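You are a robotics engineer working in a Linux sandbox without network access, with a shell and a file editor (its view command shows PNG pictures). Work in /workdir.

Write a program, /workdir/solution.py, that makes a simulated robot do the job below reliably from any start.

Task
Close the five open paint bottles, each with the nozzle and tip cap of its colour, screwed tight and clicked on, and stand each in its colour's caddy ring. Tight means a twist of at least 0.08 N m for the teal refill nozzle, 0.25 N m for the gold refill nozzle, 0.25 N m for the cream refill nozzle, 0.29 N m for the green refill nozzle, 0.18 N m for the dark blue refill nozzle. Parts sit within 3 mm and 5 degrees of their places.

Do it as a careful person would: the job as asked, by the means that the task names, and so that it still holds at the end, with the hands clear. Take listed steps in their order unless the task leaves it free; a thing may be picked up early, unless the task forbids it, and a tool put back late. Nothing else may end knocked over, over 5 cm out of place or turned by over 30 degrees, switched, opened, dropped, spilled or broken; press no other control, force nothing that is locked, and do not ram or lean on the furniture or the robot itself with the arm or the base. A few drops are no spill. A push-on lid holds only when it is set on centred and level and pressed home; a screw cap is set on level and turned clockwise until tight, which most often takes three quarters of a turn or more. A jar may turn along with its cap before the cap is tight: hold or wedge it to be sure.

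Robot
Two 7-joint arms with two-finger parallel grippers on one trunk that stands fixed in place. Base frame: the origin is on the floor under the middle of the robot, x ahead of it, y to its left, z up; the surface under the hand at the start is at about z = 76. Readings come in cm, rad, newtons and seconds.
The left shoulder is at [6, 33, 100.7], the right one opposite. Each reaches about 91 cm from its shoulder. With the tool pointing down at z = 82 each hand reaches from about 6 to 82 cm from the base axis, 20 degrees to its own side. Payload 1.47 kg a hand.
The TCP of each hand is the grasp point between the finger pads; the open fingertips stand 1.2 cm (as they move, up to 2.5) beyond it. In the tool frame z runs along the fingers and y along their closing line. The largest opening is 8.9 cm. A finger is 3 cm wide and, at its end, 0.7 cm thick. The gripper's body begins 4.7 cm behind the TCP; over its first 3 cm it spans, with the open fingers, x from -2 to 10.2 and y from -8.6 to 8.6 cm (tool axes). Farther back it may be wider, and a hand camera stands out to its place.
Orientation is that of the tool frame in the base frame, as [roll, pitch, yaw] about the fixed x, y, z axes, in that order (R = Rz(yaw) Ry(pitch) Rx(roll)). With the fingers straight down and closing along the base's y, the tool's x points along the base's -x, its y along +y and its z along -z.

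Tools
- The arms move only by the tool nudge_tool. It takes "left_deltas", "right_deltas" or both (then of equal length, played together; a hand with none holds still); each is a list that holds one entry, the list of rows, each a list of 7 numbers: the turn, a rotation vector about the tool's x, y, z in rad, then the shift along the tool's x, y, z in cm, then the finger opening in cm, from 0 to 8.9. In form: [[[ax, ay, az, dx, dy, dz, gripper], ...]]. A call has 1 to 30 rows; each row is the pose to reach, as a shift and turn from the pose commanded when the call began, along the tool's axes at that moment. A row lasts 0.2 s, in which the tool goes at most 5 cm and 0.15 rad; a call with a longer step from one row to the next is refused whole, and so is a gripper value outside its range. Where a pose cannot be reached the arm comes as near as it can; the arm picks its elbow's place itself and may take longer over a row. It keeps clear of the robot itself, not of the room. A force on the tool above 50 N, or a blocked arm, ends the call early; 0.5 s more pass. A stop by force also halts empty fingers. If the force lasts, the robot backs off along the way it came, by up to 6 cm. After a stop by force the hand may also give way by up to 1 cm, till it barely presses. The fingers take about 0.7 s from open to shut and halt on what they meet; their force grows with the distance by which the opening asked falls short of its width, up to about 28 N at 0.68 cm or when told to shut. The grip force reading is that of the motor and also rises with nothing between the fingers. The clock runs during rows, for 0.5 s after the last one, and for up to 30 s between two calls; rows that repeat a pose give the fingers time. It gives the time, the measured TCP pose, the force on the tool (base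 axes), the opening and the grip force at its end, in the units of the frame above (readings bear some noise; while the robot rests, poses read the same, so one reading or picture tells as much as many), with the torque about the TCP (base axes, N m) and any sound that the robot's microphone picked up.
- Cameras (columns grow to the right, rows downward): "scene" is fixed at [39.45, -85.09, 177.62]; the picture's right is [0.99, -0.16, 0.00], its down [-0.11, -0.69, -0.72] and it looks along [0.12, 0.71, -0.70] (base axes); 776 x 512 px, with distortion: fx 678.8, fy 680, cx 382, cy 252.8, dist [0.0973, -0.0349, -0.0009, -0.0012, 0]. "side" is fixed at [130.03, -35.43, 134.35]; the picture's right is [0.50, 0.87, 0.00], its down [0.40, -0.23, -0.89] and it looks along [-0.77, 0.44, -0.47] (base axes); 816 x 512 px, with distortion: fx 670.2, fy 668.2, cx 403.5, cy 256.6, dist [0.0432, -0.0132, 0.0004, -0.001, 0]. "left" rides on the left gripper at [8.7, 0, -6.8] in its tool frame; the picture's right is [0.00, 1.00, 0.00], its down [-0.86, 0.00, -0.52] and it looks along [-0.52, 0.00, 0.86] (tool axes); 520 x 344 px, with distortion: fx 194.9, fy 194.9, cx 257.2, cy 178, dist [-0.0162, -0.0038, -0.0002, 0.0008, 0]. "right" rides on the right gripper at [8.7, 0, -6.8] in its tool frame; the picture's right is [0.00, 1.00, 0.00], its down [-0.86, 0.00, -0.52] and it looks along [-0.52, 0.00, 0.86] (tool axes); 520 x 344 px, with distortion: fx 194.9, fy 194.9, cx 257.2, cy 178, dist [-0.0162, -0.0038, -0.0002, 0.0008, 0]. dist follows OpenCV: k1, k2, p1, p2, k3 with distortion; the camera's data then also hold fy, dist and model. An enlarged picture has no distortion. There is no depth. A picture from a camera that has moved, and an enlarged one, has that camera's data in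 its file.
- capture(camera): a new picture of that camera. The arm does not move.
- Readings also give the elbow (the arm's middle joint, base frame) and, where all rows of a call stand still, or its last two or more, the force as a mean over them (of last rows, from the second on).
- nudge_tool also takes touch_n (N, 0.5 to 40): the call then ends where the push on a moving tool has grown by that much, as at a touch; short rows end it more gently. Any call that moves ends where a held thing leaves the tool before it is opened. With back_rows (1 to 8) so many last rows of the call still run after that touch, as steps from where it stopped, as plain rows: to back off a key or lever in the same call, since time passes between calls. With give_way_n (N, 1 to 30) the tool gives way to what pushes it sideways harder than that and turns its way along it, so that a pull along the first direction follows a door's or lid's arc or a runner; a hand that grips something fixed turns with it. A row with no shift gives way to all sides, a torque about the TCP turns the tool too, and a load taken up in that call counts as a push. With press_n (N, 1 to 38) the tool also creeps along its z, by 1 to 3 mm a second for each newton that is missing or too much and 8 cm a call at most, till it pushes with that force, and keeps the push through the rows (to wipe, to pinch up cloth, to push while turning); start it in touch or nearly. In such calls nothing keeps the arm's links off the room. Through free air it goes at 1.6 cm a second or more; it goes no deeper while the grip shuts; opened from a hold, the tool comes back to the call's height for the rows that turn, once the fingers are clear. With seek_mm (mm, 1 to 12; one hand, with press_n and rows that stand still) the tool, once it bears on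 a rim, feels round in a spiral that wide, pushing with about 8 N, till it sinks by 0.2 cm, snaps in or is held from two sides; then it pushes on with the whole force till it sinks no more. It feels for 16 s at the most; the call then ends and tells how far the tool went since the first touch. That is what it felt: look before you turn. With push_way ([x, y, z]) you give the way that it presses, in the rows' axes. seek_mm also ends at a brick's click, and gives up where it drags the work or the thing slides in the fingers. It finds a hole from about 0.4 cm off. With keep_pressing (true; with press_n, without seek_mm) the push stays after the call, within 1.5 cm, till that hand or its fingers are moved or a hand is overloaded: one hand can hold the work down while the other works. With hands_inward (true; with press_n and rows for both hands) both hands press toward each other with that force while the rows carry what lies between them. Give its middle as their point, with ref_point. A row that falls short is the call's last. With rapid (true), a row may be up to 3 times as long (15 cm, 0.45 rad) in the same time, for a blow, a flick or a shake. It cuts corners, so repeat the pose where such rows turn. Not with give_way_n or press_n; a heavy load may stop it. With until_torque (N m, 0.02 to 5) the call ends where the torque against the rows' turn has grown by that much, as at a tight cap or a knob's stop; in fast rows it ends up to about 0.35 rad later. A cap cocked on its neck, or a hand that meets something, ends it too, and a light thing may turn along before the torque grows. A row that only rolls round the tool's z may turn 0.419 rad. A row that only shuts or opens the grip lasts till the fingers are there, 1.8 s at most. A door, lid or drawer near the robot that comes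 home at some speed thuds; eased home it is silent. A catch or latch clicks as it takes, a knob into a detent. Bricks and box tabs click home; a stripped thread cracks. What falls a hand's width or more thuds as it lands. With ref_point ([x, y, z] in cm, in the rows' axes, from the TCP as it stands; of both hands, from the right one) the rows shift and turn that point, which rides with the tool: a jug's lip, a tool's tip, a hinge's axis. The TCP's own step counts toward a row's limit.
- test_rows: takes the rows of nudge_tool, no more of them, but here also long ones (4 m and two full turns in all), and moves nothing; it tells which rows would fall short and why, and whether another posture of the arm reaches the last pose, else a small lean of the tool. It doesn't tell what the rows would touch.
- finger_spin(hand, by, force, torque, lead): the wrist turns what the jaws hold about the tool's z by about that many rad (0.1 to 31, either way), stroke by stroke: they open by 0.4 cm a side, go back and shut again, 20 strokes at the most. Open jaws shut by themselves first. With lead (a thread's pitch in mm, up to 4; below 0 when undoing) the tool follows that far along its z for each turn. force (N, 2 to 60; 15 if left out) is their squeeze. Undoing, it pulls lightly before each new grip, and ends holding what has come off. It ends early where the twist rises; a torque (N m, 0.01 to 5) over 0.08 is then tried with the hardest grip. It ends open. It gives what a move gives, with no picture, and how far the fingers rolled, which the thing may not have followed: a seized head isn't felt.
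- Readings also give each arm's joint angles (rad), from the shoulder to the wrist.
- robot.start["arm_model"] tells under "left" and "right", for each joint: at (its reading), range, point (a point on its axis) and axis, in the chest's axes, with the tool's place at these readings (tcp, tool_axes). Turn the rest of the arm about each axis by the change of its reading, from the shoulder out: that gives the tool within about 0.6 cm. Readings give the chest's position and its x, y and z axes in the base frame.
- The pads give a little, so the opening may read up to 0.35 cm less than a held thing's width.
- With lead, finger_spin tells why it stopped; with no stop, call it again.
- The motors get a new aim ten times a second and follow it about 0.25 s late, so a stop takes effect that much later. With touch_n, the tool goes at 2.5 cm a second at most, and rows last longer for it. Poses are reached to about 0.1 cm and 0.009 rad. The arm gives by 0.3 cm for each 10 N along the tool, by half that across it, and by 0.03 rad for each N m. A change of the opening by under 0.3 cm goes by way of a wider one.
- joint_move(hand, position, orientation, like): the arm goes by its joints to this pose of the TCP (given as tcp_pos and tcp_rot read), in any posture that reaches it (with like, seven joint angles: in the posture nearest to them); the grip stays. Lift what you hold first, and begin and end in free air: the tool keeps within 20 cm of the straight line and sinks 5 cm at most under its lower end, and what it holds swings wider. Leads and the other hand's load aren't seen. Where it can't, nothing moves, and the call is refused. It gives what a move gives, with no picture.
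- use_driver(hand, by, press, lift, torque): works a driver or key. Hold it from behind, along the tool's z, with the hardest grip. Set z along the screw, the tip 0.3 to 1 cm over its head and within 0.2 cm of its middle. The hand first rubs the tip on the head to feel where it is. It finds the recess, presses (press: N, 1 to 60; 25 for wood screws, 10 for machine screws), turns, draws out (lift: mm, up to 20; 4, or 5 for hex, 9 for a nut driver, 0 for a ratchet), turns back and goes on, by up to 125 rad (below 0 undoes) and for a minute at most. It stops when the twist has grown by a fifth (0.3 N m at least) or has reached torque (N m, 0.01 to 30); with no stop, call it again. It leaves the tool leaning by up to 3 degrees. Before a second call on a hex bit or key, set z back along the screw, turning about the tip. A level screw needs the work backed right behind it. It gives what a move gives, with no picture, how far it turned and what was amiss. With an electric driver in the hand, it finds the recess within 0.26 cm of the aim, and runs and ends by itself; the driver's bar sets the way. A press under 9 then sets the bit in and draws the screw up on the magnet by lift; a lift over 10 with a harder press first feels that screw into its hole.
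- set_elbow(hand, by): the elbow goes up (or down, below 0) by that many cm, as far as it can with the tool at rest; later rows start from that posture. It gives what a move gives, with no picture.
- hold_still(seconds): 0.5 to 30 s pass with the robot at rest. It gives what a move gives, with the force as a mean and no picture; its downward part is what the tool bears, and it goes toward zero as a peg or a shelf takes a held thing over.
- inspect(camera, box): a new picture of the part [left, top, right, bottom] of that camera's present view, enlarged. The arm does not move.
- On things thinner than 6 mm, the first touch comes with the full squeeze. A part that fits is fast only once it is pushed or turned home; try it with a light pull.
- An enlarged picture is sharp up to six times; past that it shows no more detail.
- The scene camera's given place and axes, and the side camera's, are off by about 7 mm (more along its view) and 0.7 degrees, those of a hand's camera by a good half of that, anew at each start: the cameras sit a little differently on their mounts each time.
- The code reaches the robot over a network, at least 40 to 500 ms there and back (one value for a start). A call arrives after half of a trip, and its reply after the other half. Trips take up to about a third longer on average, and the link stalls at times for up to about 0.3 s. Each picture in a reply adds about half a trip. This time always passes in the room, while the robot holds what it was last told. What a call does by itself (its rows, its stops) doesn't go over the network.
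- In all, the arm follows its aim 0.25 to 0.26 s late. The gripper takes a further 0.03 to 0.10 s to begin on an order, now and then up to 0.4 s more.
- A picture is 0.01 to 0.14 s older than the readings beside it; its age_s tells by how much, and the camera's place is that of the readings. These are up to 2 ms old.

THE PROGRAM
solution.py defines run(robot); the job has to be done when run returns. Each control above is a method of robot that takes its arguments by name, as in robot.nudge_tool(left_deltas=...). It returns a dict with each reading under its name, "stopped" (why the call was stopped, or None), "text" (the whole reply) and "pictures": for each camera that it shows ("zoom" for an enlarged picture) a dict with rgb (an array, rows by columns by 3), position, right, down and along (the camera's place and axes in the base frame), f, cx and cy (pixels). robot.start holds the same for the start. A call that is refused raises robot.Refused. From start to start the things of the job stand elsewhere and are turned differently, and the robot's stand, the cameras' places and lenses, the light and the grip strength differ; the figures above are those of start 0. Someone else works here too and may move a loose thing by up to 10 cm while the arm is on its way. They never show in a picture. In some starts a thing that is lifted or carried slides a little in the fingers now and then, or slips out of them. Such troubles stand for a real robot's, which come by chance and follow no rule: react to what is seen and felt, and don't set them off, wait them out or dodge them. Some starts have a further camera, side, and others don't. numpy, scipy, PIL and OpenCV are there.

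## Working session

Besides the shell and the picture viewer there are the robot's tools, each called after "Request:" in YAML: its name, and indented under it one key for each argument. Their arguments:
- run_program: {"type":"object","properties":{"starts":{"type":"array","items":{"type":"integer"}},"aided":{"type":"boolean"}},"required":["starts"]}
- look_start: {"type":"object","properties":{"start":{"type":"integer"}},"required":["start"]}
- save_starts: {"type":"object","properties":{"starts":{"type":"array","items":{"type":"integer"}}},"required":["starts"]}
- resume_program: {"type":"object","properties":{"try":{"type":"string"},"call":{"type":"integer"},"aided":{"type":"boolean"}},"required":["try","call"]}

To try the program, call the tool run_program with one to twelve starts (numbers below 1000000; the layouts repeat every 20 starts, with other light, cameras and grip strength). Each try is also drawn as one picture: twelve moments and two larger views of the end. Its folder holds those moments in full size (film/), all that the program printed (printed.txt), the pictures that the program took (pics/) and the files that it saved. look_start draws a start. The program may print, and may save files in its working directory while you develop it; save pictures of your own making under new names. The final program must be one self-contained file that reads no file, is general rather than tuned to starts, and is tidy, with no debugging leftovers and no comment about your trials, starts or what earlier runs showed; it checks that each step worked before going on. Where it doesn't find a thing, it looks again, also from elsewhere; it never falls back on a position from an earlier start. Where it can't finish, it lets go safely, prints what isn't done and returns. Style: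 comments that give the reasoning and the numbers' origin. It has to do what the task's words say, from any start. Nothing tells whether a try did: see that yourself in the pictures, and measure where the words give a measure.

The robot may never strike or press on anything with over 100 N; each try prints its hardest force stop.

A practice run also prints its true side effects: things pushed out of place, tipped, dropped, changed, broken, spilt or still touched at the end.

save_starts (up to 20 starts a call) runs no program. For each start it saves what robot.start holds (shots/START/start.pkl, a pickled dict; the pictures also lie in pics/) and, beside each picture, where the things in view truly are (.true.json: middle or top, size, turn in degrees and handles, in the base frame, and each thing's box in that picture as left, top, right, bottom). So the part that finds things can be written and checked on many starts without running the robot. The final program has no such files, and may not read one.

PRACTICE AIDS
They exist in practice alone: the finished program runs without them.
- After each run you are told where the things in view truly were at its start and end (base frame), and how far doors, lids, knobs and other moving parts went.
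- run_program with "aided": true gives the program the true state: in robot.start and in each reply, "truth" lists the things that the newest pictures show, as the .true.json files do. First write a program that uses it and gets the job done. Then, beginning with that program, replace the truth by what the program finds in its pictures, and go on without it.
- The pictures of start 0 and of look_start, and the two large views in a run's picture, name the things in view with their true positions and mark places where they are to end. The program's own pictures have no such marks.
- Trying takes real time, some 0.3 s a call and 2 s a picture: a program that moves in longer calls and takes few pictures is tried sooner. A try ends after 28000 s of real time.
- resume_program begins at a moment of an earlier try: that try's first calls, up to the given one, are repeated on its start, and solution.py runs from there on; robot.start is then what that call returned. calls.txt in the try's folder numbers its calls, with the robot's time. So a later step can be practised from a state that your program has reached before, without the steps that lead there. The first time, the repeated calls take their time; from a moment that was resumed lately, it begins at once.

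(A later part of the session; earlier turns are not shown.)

```bash
cd /workdir && cat src/60_plan.py
```

```text
# ---------------------------------------------------------------- planning

# For each part: the radius where the pads touch, the stretch of the axis they may touch, the heights
# tried for their lowest corner, and how much wider than the part the fingers open.
GRIPS = {'bottle': (2.14, (.3, 9.3), (2.5, 4, 5.5, 7), 2.6),
         'nozzle': (1.28, (.05, 1.35), (-.2, .25, .6), 1.7),
         'cap': (.61, (.05, 2), (.5, .8, 1.2), 1.7)}
# Angles between the tool's axis and the part's that are tried.
LEANS, FINE_LEANS = np.radians([0, 15, 30, 45, 60, 75, 90, 100, 120, 135, 150]), np.radians(np.arange(0, 163, 6))
# A hand takes its last look from this far off, where its camera has the whole part in view.
STANDOFF = 8.
# The room that the fingers keep from what was measured from close by, and that a hand keeps on its way.
MARGIN, CLEARANCE = .25, 1.5
# An easy grasp costs 1.5 to 3; above this, a finger or a joint has little to spare.
AWKWARD = 4
# How much each joint's motion counts; a roll of the wrist sweeps little room.
JOINT_WEIGHTS = [1, 1, 1, 1, 1, 1, .5]
# The pole in the robot's middle and the columns that its arms stand on.
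TRUNK = [upright_box([0, 0], 0, 12, 14, 0, 200)] + [upright_box([6, y], 0, 13, 13, 0, 106) for y in (33, -33)]


def other_hand(hand):
    return HANDS[hand == 'left']


def padded(gap, margin=MARGIN):
    """The gripper's spheres, with a margin for errors; the pads, whose size is best known, need less."""
    balls = gripper_balls(gap)
    balls[:, 3] += margin * np.where(np.arange(len(balls)) < PAD_BALLS, .4, 1)
    return balls


def pad_corners(*gaps):
    return np.array([(x, y * (gap / 2 + .35), fingertip(gap) - z, .1)
                     for gap in gaps for x in (-1.6, 1.6) for y in (-1, 1) for z in (0, 4)])


def tightness(floor, rest):
    """The cost of little room; inf where there is none."""
    return np.where((floor > 0) & (rest > 0), .03 / (np.abs(floor) + .1) + .4 / (np.abs(rest) + .2), np.inf)


def aim(R, held, goal):
    """The tool pose nearest to R that brings a thing, given in the tool frame, to the pose of `goal`."""
    R = swing(R @ held.axis, goal.axis) @ R
    return goal.foot - R @ held.foot, R


class Sweep:
    """The obstacle that a gripper is while it points down and turns about its axis."""

    def __init__(self, tcp, gap):
        balls = gripper_balls(gap)
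        self.tcp, self.section = tcp, Balls(np.c_[norm(balls[:, :2]), 0 * balls[:, 0], -balls[:, 2], balls[:, 3]])

    def bounds(self):
        return self.tcp + 9 * UP, 15.

    def distance(self, X):
        X = X - self.tcp
        return self.section.distance(np.c_[norm(X[:, :2]), 0 * X[:, 0], X[:, 2]])


class Grips:
    """Ways for a thing to lie between the pads: its foot and axis in the tool frame, and their worth."""

    def __init__(self, thing, kind, leans, lows=None, cramped=False):
        radius, band, usual, spare = GRIPS[kind]
        self.width, self.opening, base = 2 * radius, 2 * radius + (1.2 if cramped else spare), thing.parts[kind]
        tip, enough = fingertip(self.width), .25 + .4 * radius
        lows = [low for low in lows or usual if low > 0 or not base]
        if thing.tilt > 30 and not base:
            # What lies can be gripped from its foot end too, with the pads reaching past the foot.
            lows += list(np.arange(-4.2, min(lows), enough * 7 / len(leans)))
        lean, low, aside = combinations(np.unique([leans, -leans]), lows, np.arange(-3, 3, enough / 4))
        axis = np.c_[np.sin(lean), 0 * lean, -np.cos(lean)]
        lowest = np.min(axis @ pad_corners(self.width)[:, :3].T, 1)
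        foot = axis * (lowest - low - base)[:, None] + np.cross([0, -1, 0], axis) * aside[:, None]
        # A grip is worth more the longer the line of contact is and the farther inside the pad it lies.
        X = foot[:, None] + axis[:, None] * (base + np.linspace(*band, 30))[:, None]
        inset = np.minimum(1.6 - np.abs(X[..., 0]), 2 - np.abs(X[..., 2] - tip + 2))
        worth = np.clip(inset / enough, 0, 1).mean(1) * np.ptp(band) / min(np.ptp(band), 2.6)
        keep = np.flatnonzero(worth > (.15 if cramped else .22))
        balls = padded(self.opening)
        keep = keep[np.all(thing.copy(foot[keep, None], axis[keep, None]).distance(balls[:, :3]) > balls[:, 3], 1)]
        self.foot, self.axis, self.lean, self.low = foot[keep], axis[keep], lean[keep], low[keep]
        # A camera that looks along the part's axis sees neither its tilt nor what lies under it.
        glancing = ramp(norm(np.cross(unit(X[keep, 15] - CAMERA_AT), self.axis)), .5, .25)
        # A cap's foot should stick out to be seen, and a bottle held by its collar has little room to slide.
        drawback = ramp(self.low, .8, .2) if kind == 'cap' else .4 * (kind != thing.kind)
        off_centre = np.abs(X[keep, :, 0]).min(1)
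        self.cost = 1.5 * (1 - np.minimum(worth[keep], 1)) + .05 * off_centre + .5 * glancing + drawback

    def select(self, index):
        for name in ('foot', 'axis', 'lean', 'low', 'cost'):
            setattr(self, name, getattr(self, name)[index])

    def thin_out(self, usable):
        """Keep the best usable grip for each lean and height."""
        chosen = {}
        for i in np.argsort(np.where(usable, self.cost, np.inf))[:usable.sum()]:
            chosen.setdefault((self.lean[i], self.low[i]), i)
        self.select(list(chosen.values()))


def tool_poses(foot, axis, thing):
    """For things that lie so in the tool frame: the tool's poses, all round `thing`'s axis."""
    level = np.cross(UP, thing.axis) + [0, 1e-4, 0]
    R = frame(thing.axis, level) @ rotation(UP * TURNS[:, None]) @ inverse(frame(axis, [0, 1, 0]))[..., None, :, :]
    return thing.foot - apply(R, foot[..., None, :]), R


class Grasp:
    """A hand, the thing's pose in its frame, and the tool's axes and the arm's posture at the thing.
    Where it holds a bottle for screwing, `turner` gives the other tool's axes and that arm's posture."""

    def __init__(self, cost, hand, held, grips, R, q, turner=None):
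        self.cost, self.hand, self.held, self.R, self.q = cost, hand, held, R, q
        self.width, self.opening, self.turner = grips.width, grips.opening, turner


def ease(pickups):
    """The cost of the easiest of the ways to lift a thing."""
    return min([99] + [cost.min() for _, _, hands in pickups for cost, _ in hands.values()])


def best_first(grasps):
    return sorted((grasp for grasp in grasps if np.isfinite(grasp.cost)), key=lambda grasp: grasp.cost)


class Planner:
    """Chooses grasps, places and paths that are in reach and keep clear of everything known."""

    def __init__(self, body, world):
        self.body, self.world = body, world
        # Chance costs up to this size keep a second attempt from repeating the first.
        self.variety, self.chance = 0., np.random.default_rng(0)

    def arm_room(self, hand, q, without=(), extra=()):
        """The room round the arm's links, and between the hand and the rest of the robot."""
        arm = self.body.arms[hand]
        balls = arm_balls(arm, q)
        outer = carried(np.array([[0, 0, -2, 5.], [9.3, 0, -8.1, 2.5], [0, 0, -10, 6]]), *arm.forward(q)[:2])
        apart = norm(outer[..., None, :3] - balls[..., None, 5:, :3]) - outer[..., None, 3] - balls[..., None, 5:, 3]
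        outer = np.concatenate([outer, balls[..., :5, :]], -2)
        trunk = np.min([box.distance(outer[..., :3]) - outer[..., 3] for box in TRUNK], (0, -1))
        return np.min([*self.world.room(balls, without, extra), trunk, apart.min((-1, -2))], 0) - .8

    def reach(self, hand, p, R, cost, without=(), extra=(), hover=None):
        """Add the strain of the best posture to the cost of each pose; also gives the postures.
        `hover` is the shift to where the hand comes from, which has to be in reach as well."""
        arm = self.body.arms[hand]
        # The wrist, 27 cm behind the TCP, gets no farther than 76 cm from the shoulder.
        some = np.isfinite(cost) & (norm(p - 27 * R[..., 2] - arm.shoulder) < 76)
        total, postures = np.full(cost.shape, np.inf), np.zeros(cost.shape + (7,))
        if some.any():
            q, strain = arm.postures(p[some], R[some])
            found = np.isfinite(strain)
            if found.any():
                strain[found] += tightness(9, self.arm_room(hand, q[found], without, extra))
            total[some], postures[some] = cost[some] + strain.min(1), q[np.arange(len(q)), strain.argmin(1)]
            if hover is not None:
                q, reached = arm.follow(postures[some], (p + hover)[some][:, None], R[some][:, None])
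                total[some] += np.where(reached, arm.stretch(q[:, 0]), np.inf)
        return total + self.variety * self.chance.random(total.shape), postures

    def fits(self, balls, p, R, without):
        """Whether these spheres of the tool are free at each pose; it must not point upward."""
        fit = (R[..., 2, 2] < .3) & (p[..., 2] + np.min(R[..., 2, :] @ balls[:, :3].T - balls[:, 3], -1) > TABLE)
        fit[fit] = np.minimum(*self.world.room(carried(balls, p[fit], R[fit]), without)) > 0
        return fit

    def access(self, p, R, width, opening, lift, without, extra=(), margin=MARGIN):
        """The cost of gripping at these poses: coming in open along the tool's axis, and lifting."""
        cost, some = np.full(p.shape[:-1], np.inf), self.fits(pad_corners(width, opening), p, R, without)
        if some.any():
            p, R = p[some][:, None], R[some][:, None]
            P = np.concatenate([p - np.outer([0, .2, .5, 1], STANDOFF) * R[..., 2], p + lift * UP], 1)
            floor, rest = self.world.room(carried(padded(opening, margin), P, R), without, extra)
            # A steep tool is stiffer toward the table and keeps the wrist away from other things.
            cost[some] = tightness(floor.min(1), rest.min(1)) + .25 * np.arccos(-R[:, 0, 2, 2].clip(-1, 1)) ** 2
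        return cost

    def pickups(self, thing, extra=()):
        """The ways to lift a thing. For each part that can be gripped: the grips, the tool's axes for
        each grip and each turn round the thing, and for each hand the costs and postures of these.
        Where none is easy, more grips are tried, with a slim margin and hardly any room to rise."""
        found = []
        for leans, lift, margin in ((LEANS, 1.2, MARGIN), (FINE_LEANS, .3, .08)):
            cramped = margin < MARGIN
            for kind in [kind for kind in thing.parts if kind == thing.kind or kind == 'nozzle']:
                grips = Grips(thing, kind, leans, cramped=cramped)
                size, poses = (grips.width, grips.opening), tool_poses(grips.foot, grips.axis, thing)
                fit = self.fits(pad_corners(*size), *poses, [thing])
                if cramped:
                    fit[fit] = self.fits(padded(grips.opening, margin + .1), *(a[fit] for a in poses), [thing])
                grips.thin_out(fit.any(1))
                if len(grips.cost):
                    p, R = tool_poses(grips.foot, grips.axis, thing)
                    cost = grips.cost[:, None] + self.access(p, R, *size, lift, [thing], extra, margin) + .5 * cramped
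                    found.append((grips, R, {hand: self.reach(hand, p, R, cost, [thing], extra, -STANDOFF * R[..., 2])
                                             for hand in HANDS}))
            if ease(found) < AWKWARD - 1:
                break
        return found

    def grasps(self, thing, goal, lift, pickups=None):
        """Grasps with which one hand can both take a thing and bring it to the goal, best first."""
        found = []
        for grips, R, hands in self.pickups(thing) if pickups is None else pickups:
            index = np.flatnonzero(np.any([np.isfinite(cost).any(1) for cost, _ in hands.values()], 0))
            if not len(index):
                continue
            poses = tool_poses(grips.foot[index], grips.axis[index], goal)
            access = self.access(*poses, grips.width, grips.opening, lift, [thing])
            for hand, (start, q0) in hands.items():
                start, q0 = start[index], q0[index]
                end = np.where(np.isfinite(start).any(1, keepdims=True), access, np.inf)
                end, q1 = self.reach(hand, *poses, end, [thing], hover=lift * UP)
                # Postures that are close together make for a short and simple carry.
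                apart = norm((q0[:, :, None] - q1[:, None]) * JOINT_WEIGHTS)
                cost = start + np.min(end[:, None] + .3 * apart, 2)
                for i, j in zip(*np.unravel_index(np.argsort(cost, None)[:12], cost.shape)):
                    held = thing.copy(grips.foot[index[i]], grips.axis[index[i]])
                    found.append(Grasp(cost[i, j], hand, held, grips, R[index[i], j], q0[i, j]))
        return best_first(found)

    def deliveries(self, hand, goal, lift, opening):
        """Tool poses and postures that bring what the hand holds to the goal, best first."""
        held = self.body.load[hand]
        p, R = tool_poses(held.foot, held.axis, goal)
        cost, q = self.reach(hand, p, R, self.access(p, R, self.body.gap(hand), opening, lift, ()), hover=lift * UP)
        cost += .3 * norm((q - self.body.posture(hand)) * JOINT_WEIGHTS)
        return [(p[i], R[i], q[i]) for i in np.argsort(cost)[:np.isfinite(cost).sum()]]

    def vises(self, bottle, without):
        """Grasps that hold a standing bottle by its side while the other hand turns above it, best first."""
        grips = Grips(bottle, 'bottle', np.radians([45, 52, 60, 68, 78, 84, 90]), (1.5, 2.2, 2.9, 3.6, 4.3, 5, 6))
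        grips.thin_out(grips.cost < 1)
        # The turning hand's TCP ends 13.8 cm over the bottle's foot, and its fingers open to 4.3 cm.
        found, sweep = [], Sweep(bottle.at(13.8), 4.3)
        # There is little room between the table and the turning hand, and it is the same all round.
        balls = carried(padded(grips.opening), *(pose[:, 0] for pose in tool_poses(grips.foot, grips.axis, bottle)))
        room = sweep.distance(balls[..., :3].reshape(-1, 3)).reshape(balls.shape[:2])
        room = np.minimum(room, balls[..., 2] - bottle.foot[2])
        grips.select(np.argsort(grips.cost + tightness(9, np.min(room - balls[..., 3], 1)))[:10])
        p, R = tool_poses(grips.foot, grips.axis, bottle)
        above = tool_axes(TURNS, 0.)
        turning = carried(padded(4.), bottle.at(14.) + 0 * above[:, 0], above)
        cost = tightness(9, self.world.room(turning, without)[1].min())
        access = cost + self.access(p, R, grips.width, grips.opening, 0, without, [sweep])
        for hand in HANDS:
            turner = other_hand(hand)
            strain, q = self.reach(turner, bottle.at(20.) + 0 * above[:, 0], above, np.zeros(len(above)), without)
            k = np.argmin(strain + np.abs(q[:, 6] + .6 * self.body.arms[turner].side))
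            if np.isfinite(strain[k]):
                arm = Balls(arm_balls(self.body.arms[turner], q[k]) + [0, 0, -3, 3])
                cost, postures = self.reach(hand, p, R, access + strain[k] + grips.cost[:, None], without, [sweep, arm])
                for i, j in zip(*np.unravel_index(np.argsort(cost, None)[:8], cost.shape)):
                    held = bottle.copy(grips.foot[i], grips.axis[i])
                    found.append(Grasp(cost[i, j], hand, held, grips, R[i, j], postures[i, j], (above[k], q[k])))
        return best_first(found)

    def free_spots(self, thing, near, yaw=None):
        """Poses on the mat with room all round, standing or lying toward `yaw`; best first and 6 cm apart."""
        world, pose = self.world, self.world.resting(thing, self.world.mat.middle, yaw)[-1]
        # Both hands reach this part of the table from above.
        X = np.column_stack(combinations(np.arange(34, 70), np.arange(-35, 36), world.mat.top))
        ends = X[:, None] + np.outer([-.5, 0, .5], pose.axis * [1, 1, 0] * thing.height)
        edge = np.min([box.inset(ends) * (1 if box is world.mat else -1) for box in world.floors], (0, 2))
        # Low things are less in the way than bottles.
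        others = world.loose([thing])
        room = np.min([other.distance(ends + 2 * UP) + 3 * (other.height < 5) for other in others], (0, 2))
        free = (edge > 3.5) & (room > 6.5)
        X = X[free][np.argsort((.2 * norm(X[:, :2] - near) - np.minimum(room, 12))[free])]
        spots = []
        while len(X) and len(spots) < 3:
            spots.append(world.resting(thing, X[0], yaw)[-1])
            X = X[norm(X - X[0]) > 6]
        return spots

    def obstacles(self, hand):
        """The other arm as it stands, with what it carries."""
        other = other_hand(hand)
        gripper, arm = self.body.balls(other)
        return [Balls(gripper), Balls(arm + [0, 0, 0, 1])] + ([self.body.held(other)] if self.body.load[other] else [])

    def lookouts(self, hand, X):
        """Tool poses and postures from which the hand's camera sees the points X well, best first."""
        centre, obstacles = X.mean(0), self.obstacles(hand)
        yaw, dip, distance, roll, off = combinations(
            TURNS, np.radians([5, 15, 30, 45]), [24, 32], [0, np.pi], np.radians([0, 25]))
        # The camera sees freely from along the tool's axis to some 35 degrees toward the fingers.
        R = tool_axes(yaw, np.pi / 2 - dip + off * np.cos(roll), roll)
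        eye = centre - distance[:, None] * (heading(yaw) * np.cos(dip)[:, None] - UP * np.sin(dip)[:, None])
        p = eye - R @ CAMERA_AT
        gripper, arm = self.body.balls(other_hand(hand))
        blocking = np.r_[gripper, arm, self.world.balls()]
        blocking = blocking[np.all(cdist(blocking[:, :3], X) > blocking[:, 3:], 1)]
        unseen = hidden(eye, X, blocking)
        for wall in self.world.walls + self.body.pads(other_hand(hand)):
            unseen |= wall.hides(eye[:, None], X)
        # The working hand's own camera gives no depth, and hardly shows a tilt in the plane of its pads.
        (tcp, axes), sides = self.body.pose(other_hand(hand)), unit(eye - centre)
        alike = 2 * (sides @ unit(tcp + axes @ CAMERA_AT - centre)) ** 2 - 1.5 * np.abs(sides @ axes[:, 1])
        balls = carried(padded(self.body.gap(hand)), p, R)
        low = np.maximum(TABLE + 17 - np.min(balls[..., 2] - balls[..., 3], -1), 0)
        cost = (6 * unseen.mean(1) + alike + distance / 20 + dip + low / 8
                + tightness(*(room - 2 for room in self.world.room(balls, (), obstacles))))
        cost, q = self.reach(hand, p, R, cost, (), obstacles)
        return [(p[i], R[i], q[i]) for i in np.argsort(cost)[:np.isfinite(cost).sum()]]

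    def room_along(self, hand, q, P, R):
        """The room to spare at each pose, for the arm, the gripper and its load."""
        load, obstacles = self.body.load[hand], self.obstacles(hand)
        balls = np.r_[padded(self.body.gap(hand)), load.balls() if load else NO_BALLS]
        return np.min([*self.world.room(carried(balls, P, R), (), obstacles), self.arm_room(hand, q, (), obstacles)], 0)

    def route(self, hand, p1, R1, q1, ahead, clearance):
        """Legs that take the hand to a pose from which it can go on through the poses `ahead`, or None.
        A leg is (p, R, long way round, None) for a straight move or (p, R, False, q) for a joint move.
        The hand goes up, across and down. A stretched arm has to draw in to rise, and the way
        in between two bottles of the caddy is from the front."""
        (p0, _), shoulder = self.body.pose(hand), self.body.arms[hand].shoulder
        pulls = [np.array([0 * UP, 10 * unit((shoulder - p) * [1, 1, 0]), [-8, 0, 0]]) for p in (p0, p1)]
        task = hand, p1, R1, q1, ahead, clearance
        return (self.best_route(*task, [0, 12, 18, 24, 30, 38], pulls[0][:2], pulls[1][:2])
                or self.best_route(*task, [0, 15, 21, 27, 34], *pulls))

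    def best_route(self, hand, p1, R1, q1, ahead, clearance, heights, pulls0, pulls1):
        """The best route among those at these heights, with these sideways shifts at its two ends."""
        arm, load = self.body.arms[hand], self.body.load[hand]
        (p0, R0), q0, axis = self.body.pose(hand), self.body.posture(hand), load.axis if load else UP
        ahead = ahead or (p1[None], R1[None])
        q1, reached = arm.follow(q1, p1[None], R1[None])
        if not reached:
            return None
        q1 = q1[0]
        # The way need not have more room than its ends have.
        ends = self.room_along(hand, np.array([q0, q1]), np.array([p0, p1]), np.array([R0, R1]))
        need = min(clearance, ends.min() - .15)

        z, i, j, long = combinations(heights, range(len(pulls0)), range(len(pulls1)), [0, 1])
        a, b = (p + UP * np.maximum(TABLE + z - p[2], 0)[:, None] for p in (p0, p1))
        a, b = a + pulls0[i], b + pulls1[j]
        Ra, Rb, few = np.tile(R0, (len(a), 1, 1)), np.tile(R1, (len(a), 1, 1)), np.linspace(0, 1, 6)[1:]
        rise, fall = between(p0 + 0 * a, Ra, a, Ra, few), between(b, Rb, p1 + 0 * b, Rb, few)
        across = between(a, Ra, b, Rb, np.linspace(0, 1, 21)[1:], axis, long)
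        length = (norm(a - p0) + norm(b - a) + norm(p1 - b)) / 40 + .1 * (norm(a - p0) > 0) + .1 * (norm(p1 - b) > 0)

        def judge(q, P, R, ok):
            """Add the cost of little room and of the last posture to the ways that are still possible."""
            onward, goes = arm.follow(q[:, -1], *ahead)
            cost, ok = np.full(len(q), np.inf), ok & goes
            if ok.any():
                room = self.room_along(hand, q[ok], P[ok], R[ok])
                free = (room.min(1) > need) & (self.arm_room(hand, onward[ok], (), self.obstacles(hand)).min(1) > -.3)
                cost[ok] = (arm.strain(q[ok, -1]) + arm.strain(onward[ok, -1]) + arm.stretch(q[ok]).max(1)
                            + np.mean(3 - room.clip(0, 3), 1) + np.where(free, 0, np.inf))
            return cost

        P, R = (np.concatenate(parts, 1) for parts in zip(rise, across, fall))
        q, ok = arm.follow(q0 + 0 * a[:, :1], P, R)
        straight = length + .5 * long + judge(q, P, R, ok)

        # A joint move is fast and its path is not known exactly, so it stays above the open bottles.
        q_rise, rises = arm.follow(q0 + 0 * a[:, :1], *rise)
        q_fall, falls = arm.follow(q1 + 0 * a[:, :1], *between(p1 + 0 * b, Rb, b, Rb, few))
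        qa, qb = q_rise[:, -1], q_fall[:, -1]
        q = np.concatenate([q_rise, qa[:, None] + np.linspace(0, 1, 25)[:, None] * (qb - qa)[:, None],
                            q_fall[:, -2::-1], np.tile(q1, (len(a), 1, 1))], 1)
        P, R = arm.forward(q)[:2]
        outline = np.r_[gripper_balls(self.body.gap(hand)), load.balls() if load else NO_BALLS]
        bottom = np.min(carried(outline, P[:, 5:30], R[:, 5:30]) @ [0, 0, 1, -1], (1, 2))
        length += (norm(np.diff(P[:, 5:30], axis=1)).sum(1) - norm(b - a)) / 40
        ok = rises & falls & (long == 0) & (bottom > TABLE + 15)
        # What is carried swings wide in a joint move, so that is the last choice for it.
        jointed = length + (3 if load else .3) + judge(q, P, R, ok)

        cost = np.array([straight, jointed])
        by_joints, k = np.unravel_index(cost.argmin(), cost.shape)
        if np.isinf(cost.min()):
            return None
        return ([(a[k], R0, False, None)] * bool(norm(a[k] - p0) > .5)
                + [(b[k], R1, bool(long[k]), qb[k] if by_joints else None)]
                + [(p1, R1, False, None)] * bool(norm(b[k] - p1) > 0))

    def headroom(self, hand):
        """How far the hand can rise: from 3 mm up to 1.2 cm, which lifts a part over the mat's edge."""
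        (p, R), lifts = self.body.pose(hand), np.linspace(0, 1.2, 5)
        room = self.world.room(carried(padded(self.body.gap(hand)), p + np.outer(lifts, UP), R))[1]
        return max(.3, lifts[np.minimum.accumulate(room) >= min(room[0], 0)].max())

    def way_out(self, hand):
        """The shift that takes the hand out of a tight place: back along its axis, or up, or between."""
        (p, R), q = self.body.pose(hand), self.body.posture(hand)
        ways = unit([-R[:, 2], UP, UP - R[:, 2], -R[:, 2] * [1, 1, 0] + .05 * UP])
        lengths = np.arange(0, 12.1, 1.5)
        P, axes = p + ways[:, None] * lengths[:, None], np.tile(R, (len(ways), len(lengths), 1, 1))
        arm = self.body.arms[hand]
        path, _ = arm.follow(q + 0 * ways[:, :1], P, axes)
        room = self.room_along(hand, path, P, axes)
        reached = (norm(arm.forward(path)[0] - P) < .15) & (path[..., 3] > min(.5, q[3] - .01))
        safe = np.minimum.accumulate(np.where(reached, room, -9), 1)
        score = np.minimum(room, 2) - .03 * lengths + 8 * np.minimum(safe - min(room[0, 0], .2), 0)
        score[0] += .05
        i, j = np.unravel_index(score[:, 1:].argmax(), score[:, 1:].shape)
        return ways[i] * lengths[j + 1]
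```

```bash
cd /workdir && cat src/50_body.py src/55_eyes.py
```

```text
# ---------------------------------------------------------------- moving


class Trouble(Exception):
    """A step did not go as it should."""


class NoWay(Trouble):
    """A grasp or a path was not found or not reached; nothing has been disturbed."""


class Reversed(Trouble):
    """A cap lies the other way round than was thought; nothing else has changed."""


class Body:
    """The robot's controls, with its latest readings and what each hand carries."""

    def __init__(self, robot):
        self.robot, self.state, self.clicks = robot, robot.start, 0
        self.arms = {hand: Arm(robot.start, hand) for hand in HANDS}
        self.opening, self.load = dict.fromkeys(HANDS, WIDE_OPEN), dict.fromkeys(HANDS)
        self.corrections = dict.fromkeys(HANDS, (np.zeros(3), np.eye(3)))
        # Rows count from the commanded pose. The joints move in steps of 0.1 degrees, which scatters
        # the tool by 0.5 mm round that pose, so it is reckoned along and not just read.
        self.commanded = {hand: self.pose(hand) for hand in HANDS}

    def call(self, name, **arguments):
        """Use one of the robot's tools; keep its readings, and count the clicks that it hears."""
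        try:
            reply = getattr(self.robot, name)(**arguments)
        except self.robot.Refused as refusal:
            raise NoWay(f'{name} was refused ({refusal})') from None
        self.clicks += any(line.startswith('heard') and ('snap' in line or 'click' in line)
                           for line in reply.get('text', '').split('\n'))
        if 'left_tcp_pos' in reply:
            self.state = reply
        return reply

    def read(self, hand, name):
        return np.array(self.state[f'{hand}_{name}'], float)

    def pose(self, hand):
        shift, turn = self.corrections[hand]
        axes = Rotation.from_euler('xyz', self.read(hand, 'tcp_rot')).as_matrix()
        return self.read(hand, 'tcp_pos') + shift, turn @ axes

    def correct(self, hand, p, R):
        """Take note of where the tool truly is. Its readings err by up to 2 mm, but smoothly."""
        now, axes = self.pose(hand)
        for poses in (self.corrections, self.commanded):
            poses[hand] = poses[hand][0] + p - now, rotation(rotvec(R @ axes.T @ poses[hand][1]))

    def posture(self, hand):
        return self.read(hand, 'joint angles')

    def gap(self, hand):
        return float(self.read(hand, 'finger_gap'))

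    def balls(self, hand):
        """Spheres that cover the gripper, and spheres that cover the arm, as they stand."""
        return carried(gripper_balls(self.gap(hand)), *self.pose(hand)), arm_balls(self.arms[hand], self.posture(hand))

    def pads(self, hand):
        return pad_boxes(*self.pose(hand), self.gap(hand))

    def held(self, hand):
        """What the hand carries, in the base frame."""
        (p, R), load = self.pose(hand), self.load[hand]
        return load.copy(p + R @ load.foot, R @ load.axis)

    def rows(self, hand, rows, **options):
        """Run rows of turn and shift. Returns whether a guard asked for in the options stopped them."""
        rows, (p, R), gap = np.asarray(rows, float), self.commanded[hand], self.gap(hand)
        deltas = [[[*row, self.opening[hand]] for row in rows.tolist()]]
        reply = self.call('nudge_tool', **{hand + '_deltas': deltas}, **options)
        p, R, (now, axes) = p + R @ rows[-1, 3:], R @ rotation(rows[-1, :3]), self.pose(hand)
        short = 'out of reach' in reply['text']
        # After a stop or a press, the robot takes the pose it has got to as the commanded one.
        gain = 1 if reply['stopped'] or short or 'press_n' in options else .25
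        self.commanded[hand] = p + gain * (now - p), rotation(gain * rotvec(axes @ R.T)) @ R
        self.check_grip(hand, gap)
        if short:
            raise NoWay(f'the {hand} arm fell short')
        if reply['stopped'] and not options:
            raise Trouble(f'the {hand} arm was stopped ({reply["stopped"]})')
        return bool(reply['stopped'])

    def slide(self, hand, p, R=None, long=False, step=2.8, **options):
        """Move straight to a pose, easing in and out; `step` is the mean length of a row."""
        p0, R0 = self.commanded[hand]
        R, axis = R0 if R is None else R, self.load[hand].axis if self.load[hand] else UP
        _, turning = between(p0, R0, p, R, np.linspace(0, 1, 9), axis, long)
        # Easing peaks at 1.5 times the mean speed, which must stay within 5 cm and 0.15 rad a row.
        count = max(norm(p - p0) / step, norm(rotvec(inverse(turning[:-1]) @ turning[1:])).sum() / .09) + 1
        pieces = int(count / 30) + 1
        s = np.linspace(0, 1, int(count / pieces) + 2)[1:]
        for piece in range(pieces):
            P, turning = between(p0, R0, p, R, (piece + s * s * (3 - 2 * s)) / pieces, axis, long)
            now, axes = self.commanded[hand]
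            if self.rows(hand, np.c_[rotvec(axes.T @ turning), (P - now) @ axes], **options):
                return True
        return False

    def shift(self, hand, by, **options):
        return self.slide(hand, self.commanded[hand][0] + by, **options)

    def roll(self, hand, angle, step, **options):
        """Turn the tool about its own axis; clockwise seen from behind."""
        angles = np.linspace(0, angle, int(abs(angle) / step) + 2)[1:]
        return self.rows(hand, np.outer(angles, [0, 0, 1, 0, 0, 0]), **options)

    def fingers(self, hand, opening):
        self.opening[hand] = opening
        self.rows(hand, np.zeros((1, 6)))

    def swing(self, hand, p, R, q, retries=2):
        """Go to a pose by the joints, ending in the posture nearest to q. Where the tool would stray far
        from the straight line the robot picks a path of its own or refuses, so such a move is made in halves."""
        path = np.linspace(self.posture(hand), q, 13)
        P, axes = self.arms[hand].forward(path)[:2]
        if norm(P - np.linspace(P[0], P[-1], 13)).max() < 15 and P[:, 2].min() > min(P[0, 2], P[-1, 2]) - 3.5:
            try:
                return self.joint_move(hand, p, R, q)
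            except NoWay:
                retries -= 1
                if retries < 0:
                    raise
        self.swing(hand, P[6], axes[6], path[6], retries)
        self.swing(hand, p, R, q, retries)

    def joint_move(self, hand, p, R, q):
        """One move by the joints, checked for where it ends."""
        gap = self.gap(hand)
        reply = self.call('joint_move', hand=hand, position=p.tolist(), like=q.tolist(), orientation=euler(R).tolist())
        self.corrections[hand], self.commanded[hand] = (np.zeros(3), np.eye(3)), (p, R)
        if reply['stopped'] or norm(self.pose(hand)[0] - p) > .5:
            self.commanded[hand] = self.pose(hand)
            self.check_grip(hand, gap)
            raise Trouble(f'the {hand} arm did not arrive ({reply["stopped"]})')
        self.check_grip(hand, gap)

    def check_grip(self, hand, gap):
        """The fingers close in when what they held has gone, or has slid to a thinner part."""
        if self.load[hand] and self.gap(hand) < gap - .4:
            raise Trouble(f'the {self.load[hand]} slipped in the fingers')
# ---------------------------------------------------------------- looking

# Where a hand stops to survey the table: x, y toward its own side, z (cm); yaw, lean and roll (degrees);
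# whether it also takes a stereo triple. All lie well above the tallest things, and between them the two
# hands see each spot of the table from several sides.
STATIONS = [(27, 34, 111, 0, 15, 0, False), (34, 9, 111, -5, 40, 0, True), (50, 8, 111, 0, -4, -15, False),
            (62, 9, 111, 0, 12, 35, False), (62, 36, 111, 0, 10, -25, True), (50, 38, 112, -80, 35, 0, False),
            (50, 14, 111, 75, 35, 0, False), (42, 12, 111, 65, 55, 0, True)]


def doubt_of(thing, wide):
    """How far a thing may have shifted and turned from where it should be; `wide` allows for mishaps."""
    if thing.hand:
        # It can slide and turn in the plane of the pads, but hardly out of it. A cap's sides are in
        # their shadow, so there the pads' own place is trusted more than the picture.
        doubt = [.12, .015, .12, .005, .04, .005] if thing.kind == 'cap' else [.25, .15, .25, .01, .07, .01]
        return np.multiply(doubt, [3, 1, 3, 1, 3, 1] if wide else 1)
    if thing.kind == 'nozzle' and thing.foot[2] > TABLE + 10:
        # On a bottle it may sit too high, or cocked.
        doubt = [.3, .3, .3, .07, .07, .07]
    elif thing.tilt < 1:
        # One camera alone needs the height given.
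        doubt = [.3, .3, .08, .001, .001, .001]
    else:
        doubt = [.3, .3, .1, .02, .02, .1] if thing.tilt > 80 else [.3, .3, .1, .03, .03, .03]
    return np.multiply(doubt, [3, 3, 1, 3, 3, 3] if wide else 1)


class Eyes:
    """The two hand cameras. The fixed ones are too far off and too loosely placed for this job."""

    def __init__(self, body, world):
        self.body, self.world, self.stances = body, world, {}
        # The description gives the mounts' errors as some 4 mm and 0.4 degrees, more along the view.
        self.mounts = {hand: PoseError([.4, .4, .6], .007) for hand in HANDS}
        self.lenses = {hand: body.state['pictures'][hand] for hand in HANDS}

    def look(self, hand, box=(0, 0, 1, 1)):
        """A view of a part of the camera's picture, given in fractions of its size."""
        size = np.tile(self.lenses[hand]['rgb'].shape[1::-1], 2)
        box = np.round(np.clip(box, 0, 1) * size).astype(int).tolist()
        picture = self.body.call('inspect', camera=hand, box=box)['pictures']['zoom']
        R = np.array([picture[k] for k in ('right', 'down', 'along')]).T @ CAMERA_AXES.T
        self.body.correct(hand, picture['position'] - R @ CAMERA_AT, R)
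        # The reported pose errs by up to 1 mm, alike for all pictures taken in one stance.
        stance = self.stances.setdefault(tuple(picture['position']), PoseError([.06] * 3, .0012))
        return View(picture, hand, self.body.gap(hand), self.mounts[hand], stance,
                    tools={h: self.body.pose(h) for h in HANDS},
                    body=np.concatenate([balls for h in HANDS for balls in self.body.balls(h)]),
                    pads=[pad for h in HANDS for pad in self.body.pads(h)], walls=self.world.walls + self.world.floors)

    def zoom(self, hand, balls):
        """A view that just takes in the spheres, but with no more than about 45 pixels to the cm."""
        (p, R), lens = self.body.pose(hand), self.lenses[hand]
        X = ((balls[:, :3] - p) @ R - CAMERA_AT) @ CAMERA_AXES
        depth, size = np.maximum(X[:, 2:], 3), np.array(lens['rgb'].shape[1::-1])
        uv, margin = [lens['cx'], lens['cy']] + lens['f'] * X[:, :2] / depth, lens['f'] * (balls[:, 3:] + 1.3) / depth
        low, high = np.clip([(uv - margin).min(0) / size, (uv + margin).max(0) / size], 0, 1)
        half = np.clip(max(*(high - low), lens['f'] / depth.mean() / 45), 1 / 6, 1) / 2
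        middle = np.clip((low + high) / 2, half, 1 - half)
        return self.look(hand, np.r_[middle - half, middle + half])

    def tour(self, hand, shift):
        """Views from all stations, moved by `shift`, and the stereo triples among them."""
        arm, views, triples = self.body.arms[hand], [], []
        for x, y, z, yaw, lean, roll, triple in STATIONS:
            p = np.array([x, arm.side * y, z]) + shift
            R = tool_axes(*np.radians([arm.side * yaw, lean, arm.side * roll]))
            q, strain = arm.postures(p, R)
            try:
                self.body.swing(hand, p, R, q[strain.argmin()])
            except NoWay:
                continue
            # The lower part of the picture shows only the fingers.
            views += [self.look(hand, (left, 0, left + .54, .54)) for left in (.04, .42)]
            if triple:
                triples.append([self.look(hand)])
                for step in 3.5 * heading(np.radians(arm.side * yaw) + np.array([0, arm.side * np.pi / 2])):
                    self.body.slide(hand, p + step, R)
                    triples[-1].append(self.look(hand))
        return views, triples

    def calibrate(self, views, reach, stances=False):
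        """Fit the standing things, and with them how the cameras sit on their mounts."""
        standing = [thing for thing in self.world.loose() if thing.tilt < 1]
        errors = [*self.mounts.values()] + [view.stance for view in views if stances]
        fit(standing, views, reach, [2, 2, .1, .001, .001, .001], errors=errors)

    def centre(self, hand, views):
        """Correct a camera's sideways error so that, in wide views, the open fingers mirror each other.
        What is held between them then needs no measuring in that direction."""
        shifts, unlike = np.arange(-.3, .305, .01), 0
        for view in views:
            (p, R), gap = view.tools[hand], view.gap
            y, z = combinations(gap / 2 + np.arange(-.5, 1.5, .05), fingertip(gap) - np.arange(.3, 3, .2))
            X = (p + np.stack(np.broadcast_arrays(1.6, shifts[:, None] + side * y, z), -1) @ R.T for side in (1, -1))
            one, other = (ramp(view.grey[2] - tones(view.sample(view.pixels(part)))[..., 2], .3, .9) for part in X)
            unlike = unlike + np.abs(one - other).mean(1)
        if views and 0 < unlike.argmin() < len(shifts) - 1:
            self.mounts[hand].value[0] -= shifts[unlike.argmin()]

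    def locate(self, views, triples, least):
        """Bring the world up to date: confirm what is known, and search for the rest. A thing counts
        as found if the belief in it is over `least`."""
        world = self.world

        def search(kind, thorough, enough):
            for thing in [thing for thing in world.things.values() if thing in world.lost and thing.kind == kind]:
                belief, pose = world.search(thing, top, thorough)
                if belief > enough:
                    world.put(thing, pose)

        def confirm(large, small):
            """Keep the known things that are believed in at least so much, by their size."""
            for thing in world.loose():
                belief, pose = world.refine(thing, thing, views)
                if belief < (large if thing.kind in ('ring', 'bottle') else small):
                    world.lost.add(thing)
                else:
                    world.put(thing, world.anchored(thing if thing.kind == 'ring' else pose))

        def screen():
            for view in views:
                view.walls = world.walls + world.floors
            return TopView(views)

        # Small things have look-alikes: doubtful ones must hold their own against all other places.
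        confirm(LIKELY, SURE)
        rings = [world.things['ring', colour] for colour in COLOURS]
        if world.lost.intersection(rings):
            for ring, pose in zip(rings, TopView(views).rings()):
                world.put(ring, pose)
        self.calibrate(views, 1.2)
        world.set_base()
        world.set_floors(TopView(views))
        if not world.mat:
            raise Trouble('the mat was not found')
        top = screen()
        search('bottle', False, SURE)
        self.calibrate(views, .8)
        points = np.concatenate([stereo(triple) for triple in triples])
        world.board = find_board(points, views) or world.board
        if world.board:
            world.set_samples(points)
        # Sure finds first: they rule out their places for the doubtful ones.
        top = screen()
        search('nozzle', False, SURE)
        search('cap', False, SURE)
        self.calibrate(views, .4, True)
        for kind in ('bottle', 'nozzle', 'cap'):
            search(kind, True, least)
        confirm(least, least)
        world.set_base()
        world.set_clutter(points)
        for hand in HANDS:
            self.centre(hand, [view for triple in triples for view in triple if view.hand == hand])

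    def check(self, thing, *hands):
        """Measure one thing in a close view from each of these hands."""
        placed = self.body.held(thing.hand) if thing.hand else thing
        self.measure([thing], [self.zoom(hand, placed.balls()) for hand in hands])

    def measure(self, things, views):
        """Fit things to close views, in the frame of the first view's arm; whichever is in sight but not
        borne out is lost. A held thing is felt to be there, however poorly it shows."""
        world, others, fits = self.world, self.world.balls(things), []
        for view in views:
            view.stance.doubt = np.repeat((.03, .001) if view.hand == views[0].hand else (.2, .002), 3)
        # A wide search may lock on to the wrong edges, so it must rate twice as well as a narrow one.
        for wide in (False, True):
            poses = [world.anchored(thing) for thing in things]
            for view in views:
                view.stance.value = np.zeros(6)
            fit(poses, views, 1. if wide else .35, [doubt_of(thing, wide) for thing in things], others,
                [view.stance for view in views])
            ratings = [rate(pose, views, others, [other for other in poses if other is not pose]) for pose in poses]
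            fits.append(((2 - wide) * np.prod([score + .03 for score, _ in ratings]), wide, poses, ratings))
        _, wide, poses, ratings = max(fits, key=lambda result: result[0])
        for thing, pose, (score, share) in zip(things, poses, ratings):
            # Only its groove tells which way round a cap lies.
            top, foot = np.max([groove(pose, view) for view in views], 0) if thing.kind == 'cap' else (0, 0)
            if not thing.hand and share > .3 and score < .45 * SEEN[thing.kind] and max(top, foot) < .06:
                world.lost.add(thing)
                world.ghosts.append((thing, thing.middle))
                raise Trouble(f'the {thing} is not where it should be')
            turned = foot > max(.06, 2.5 * top)
            thing.foot, thing.axis = (pose.at(pose.height), -pose.axis) if turned else (pose.foot, pose.axis)
            if thing.hand and (wide or turned):
                thing.gripped = thing.copy()
            if turned:
                raise Reversed(f'the {thing} is the other way round')
```

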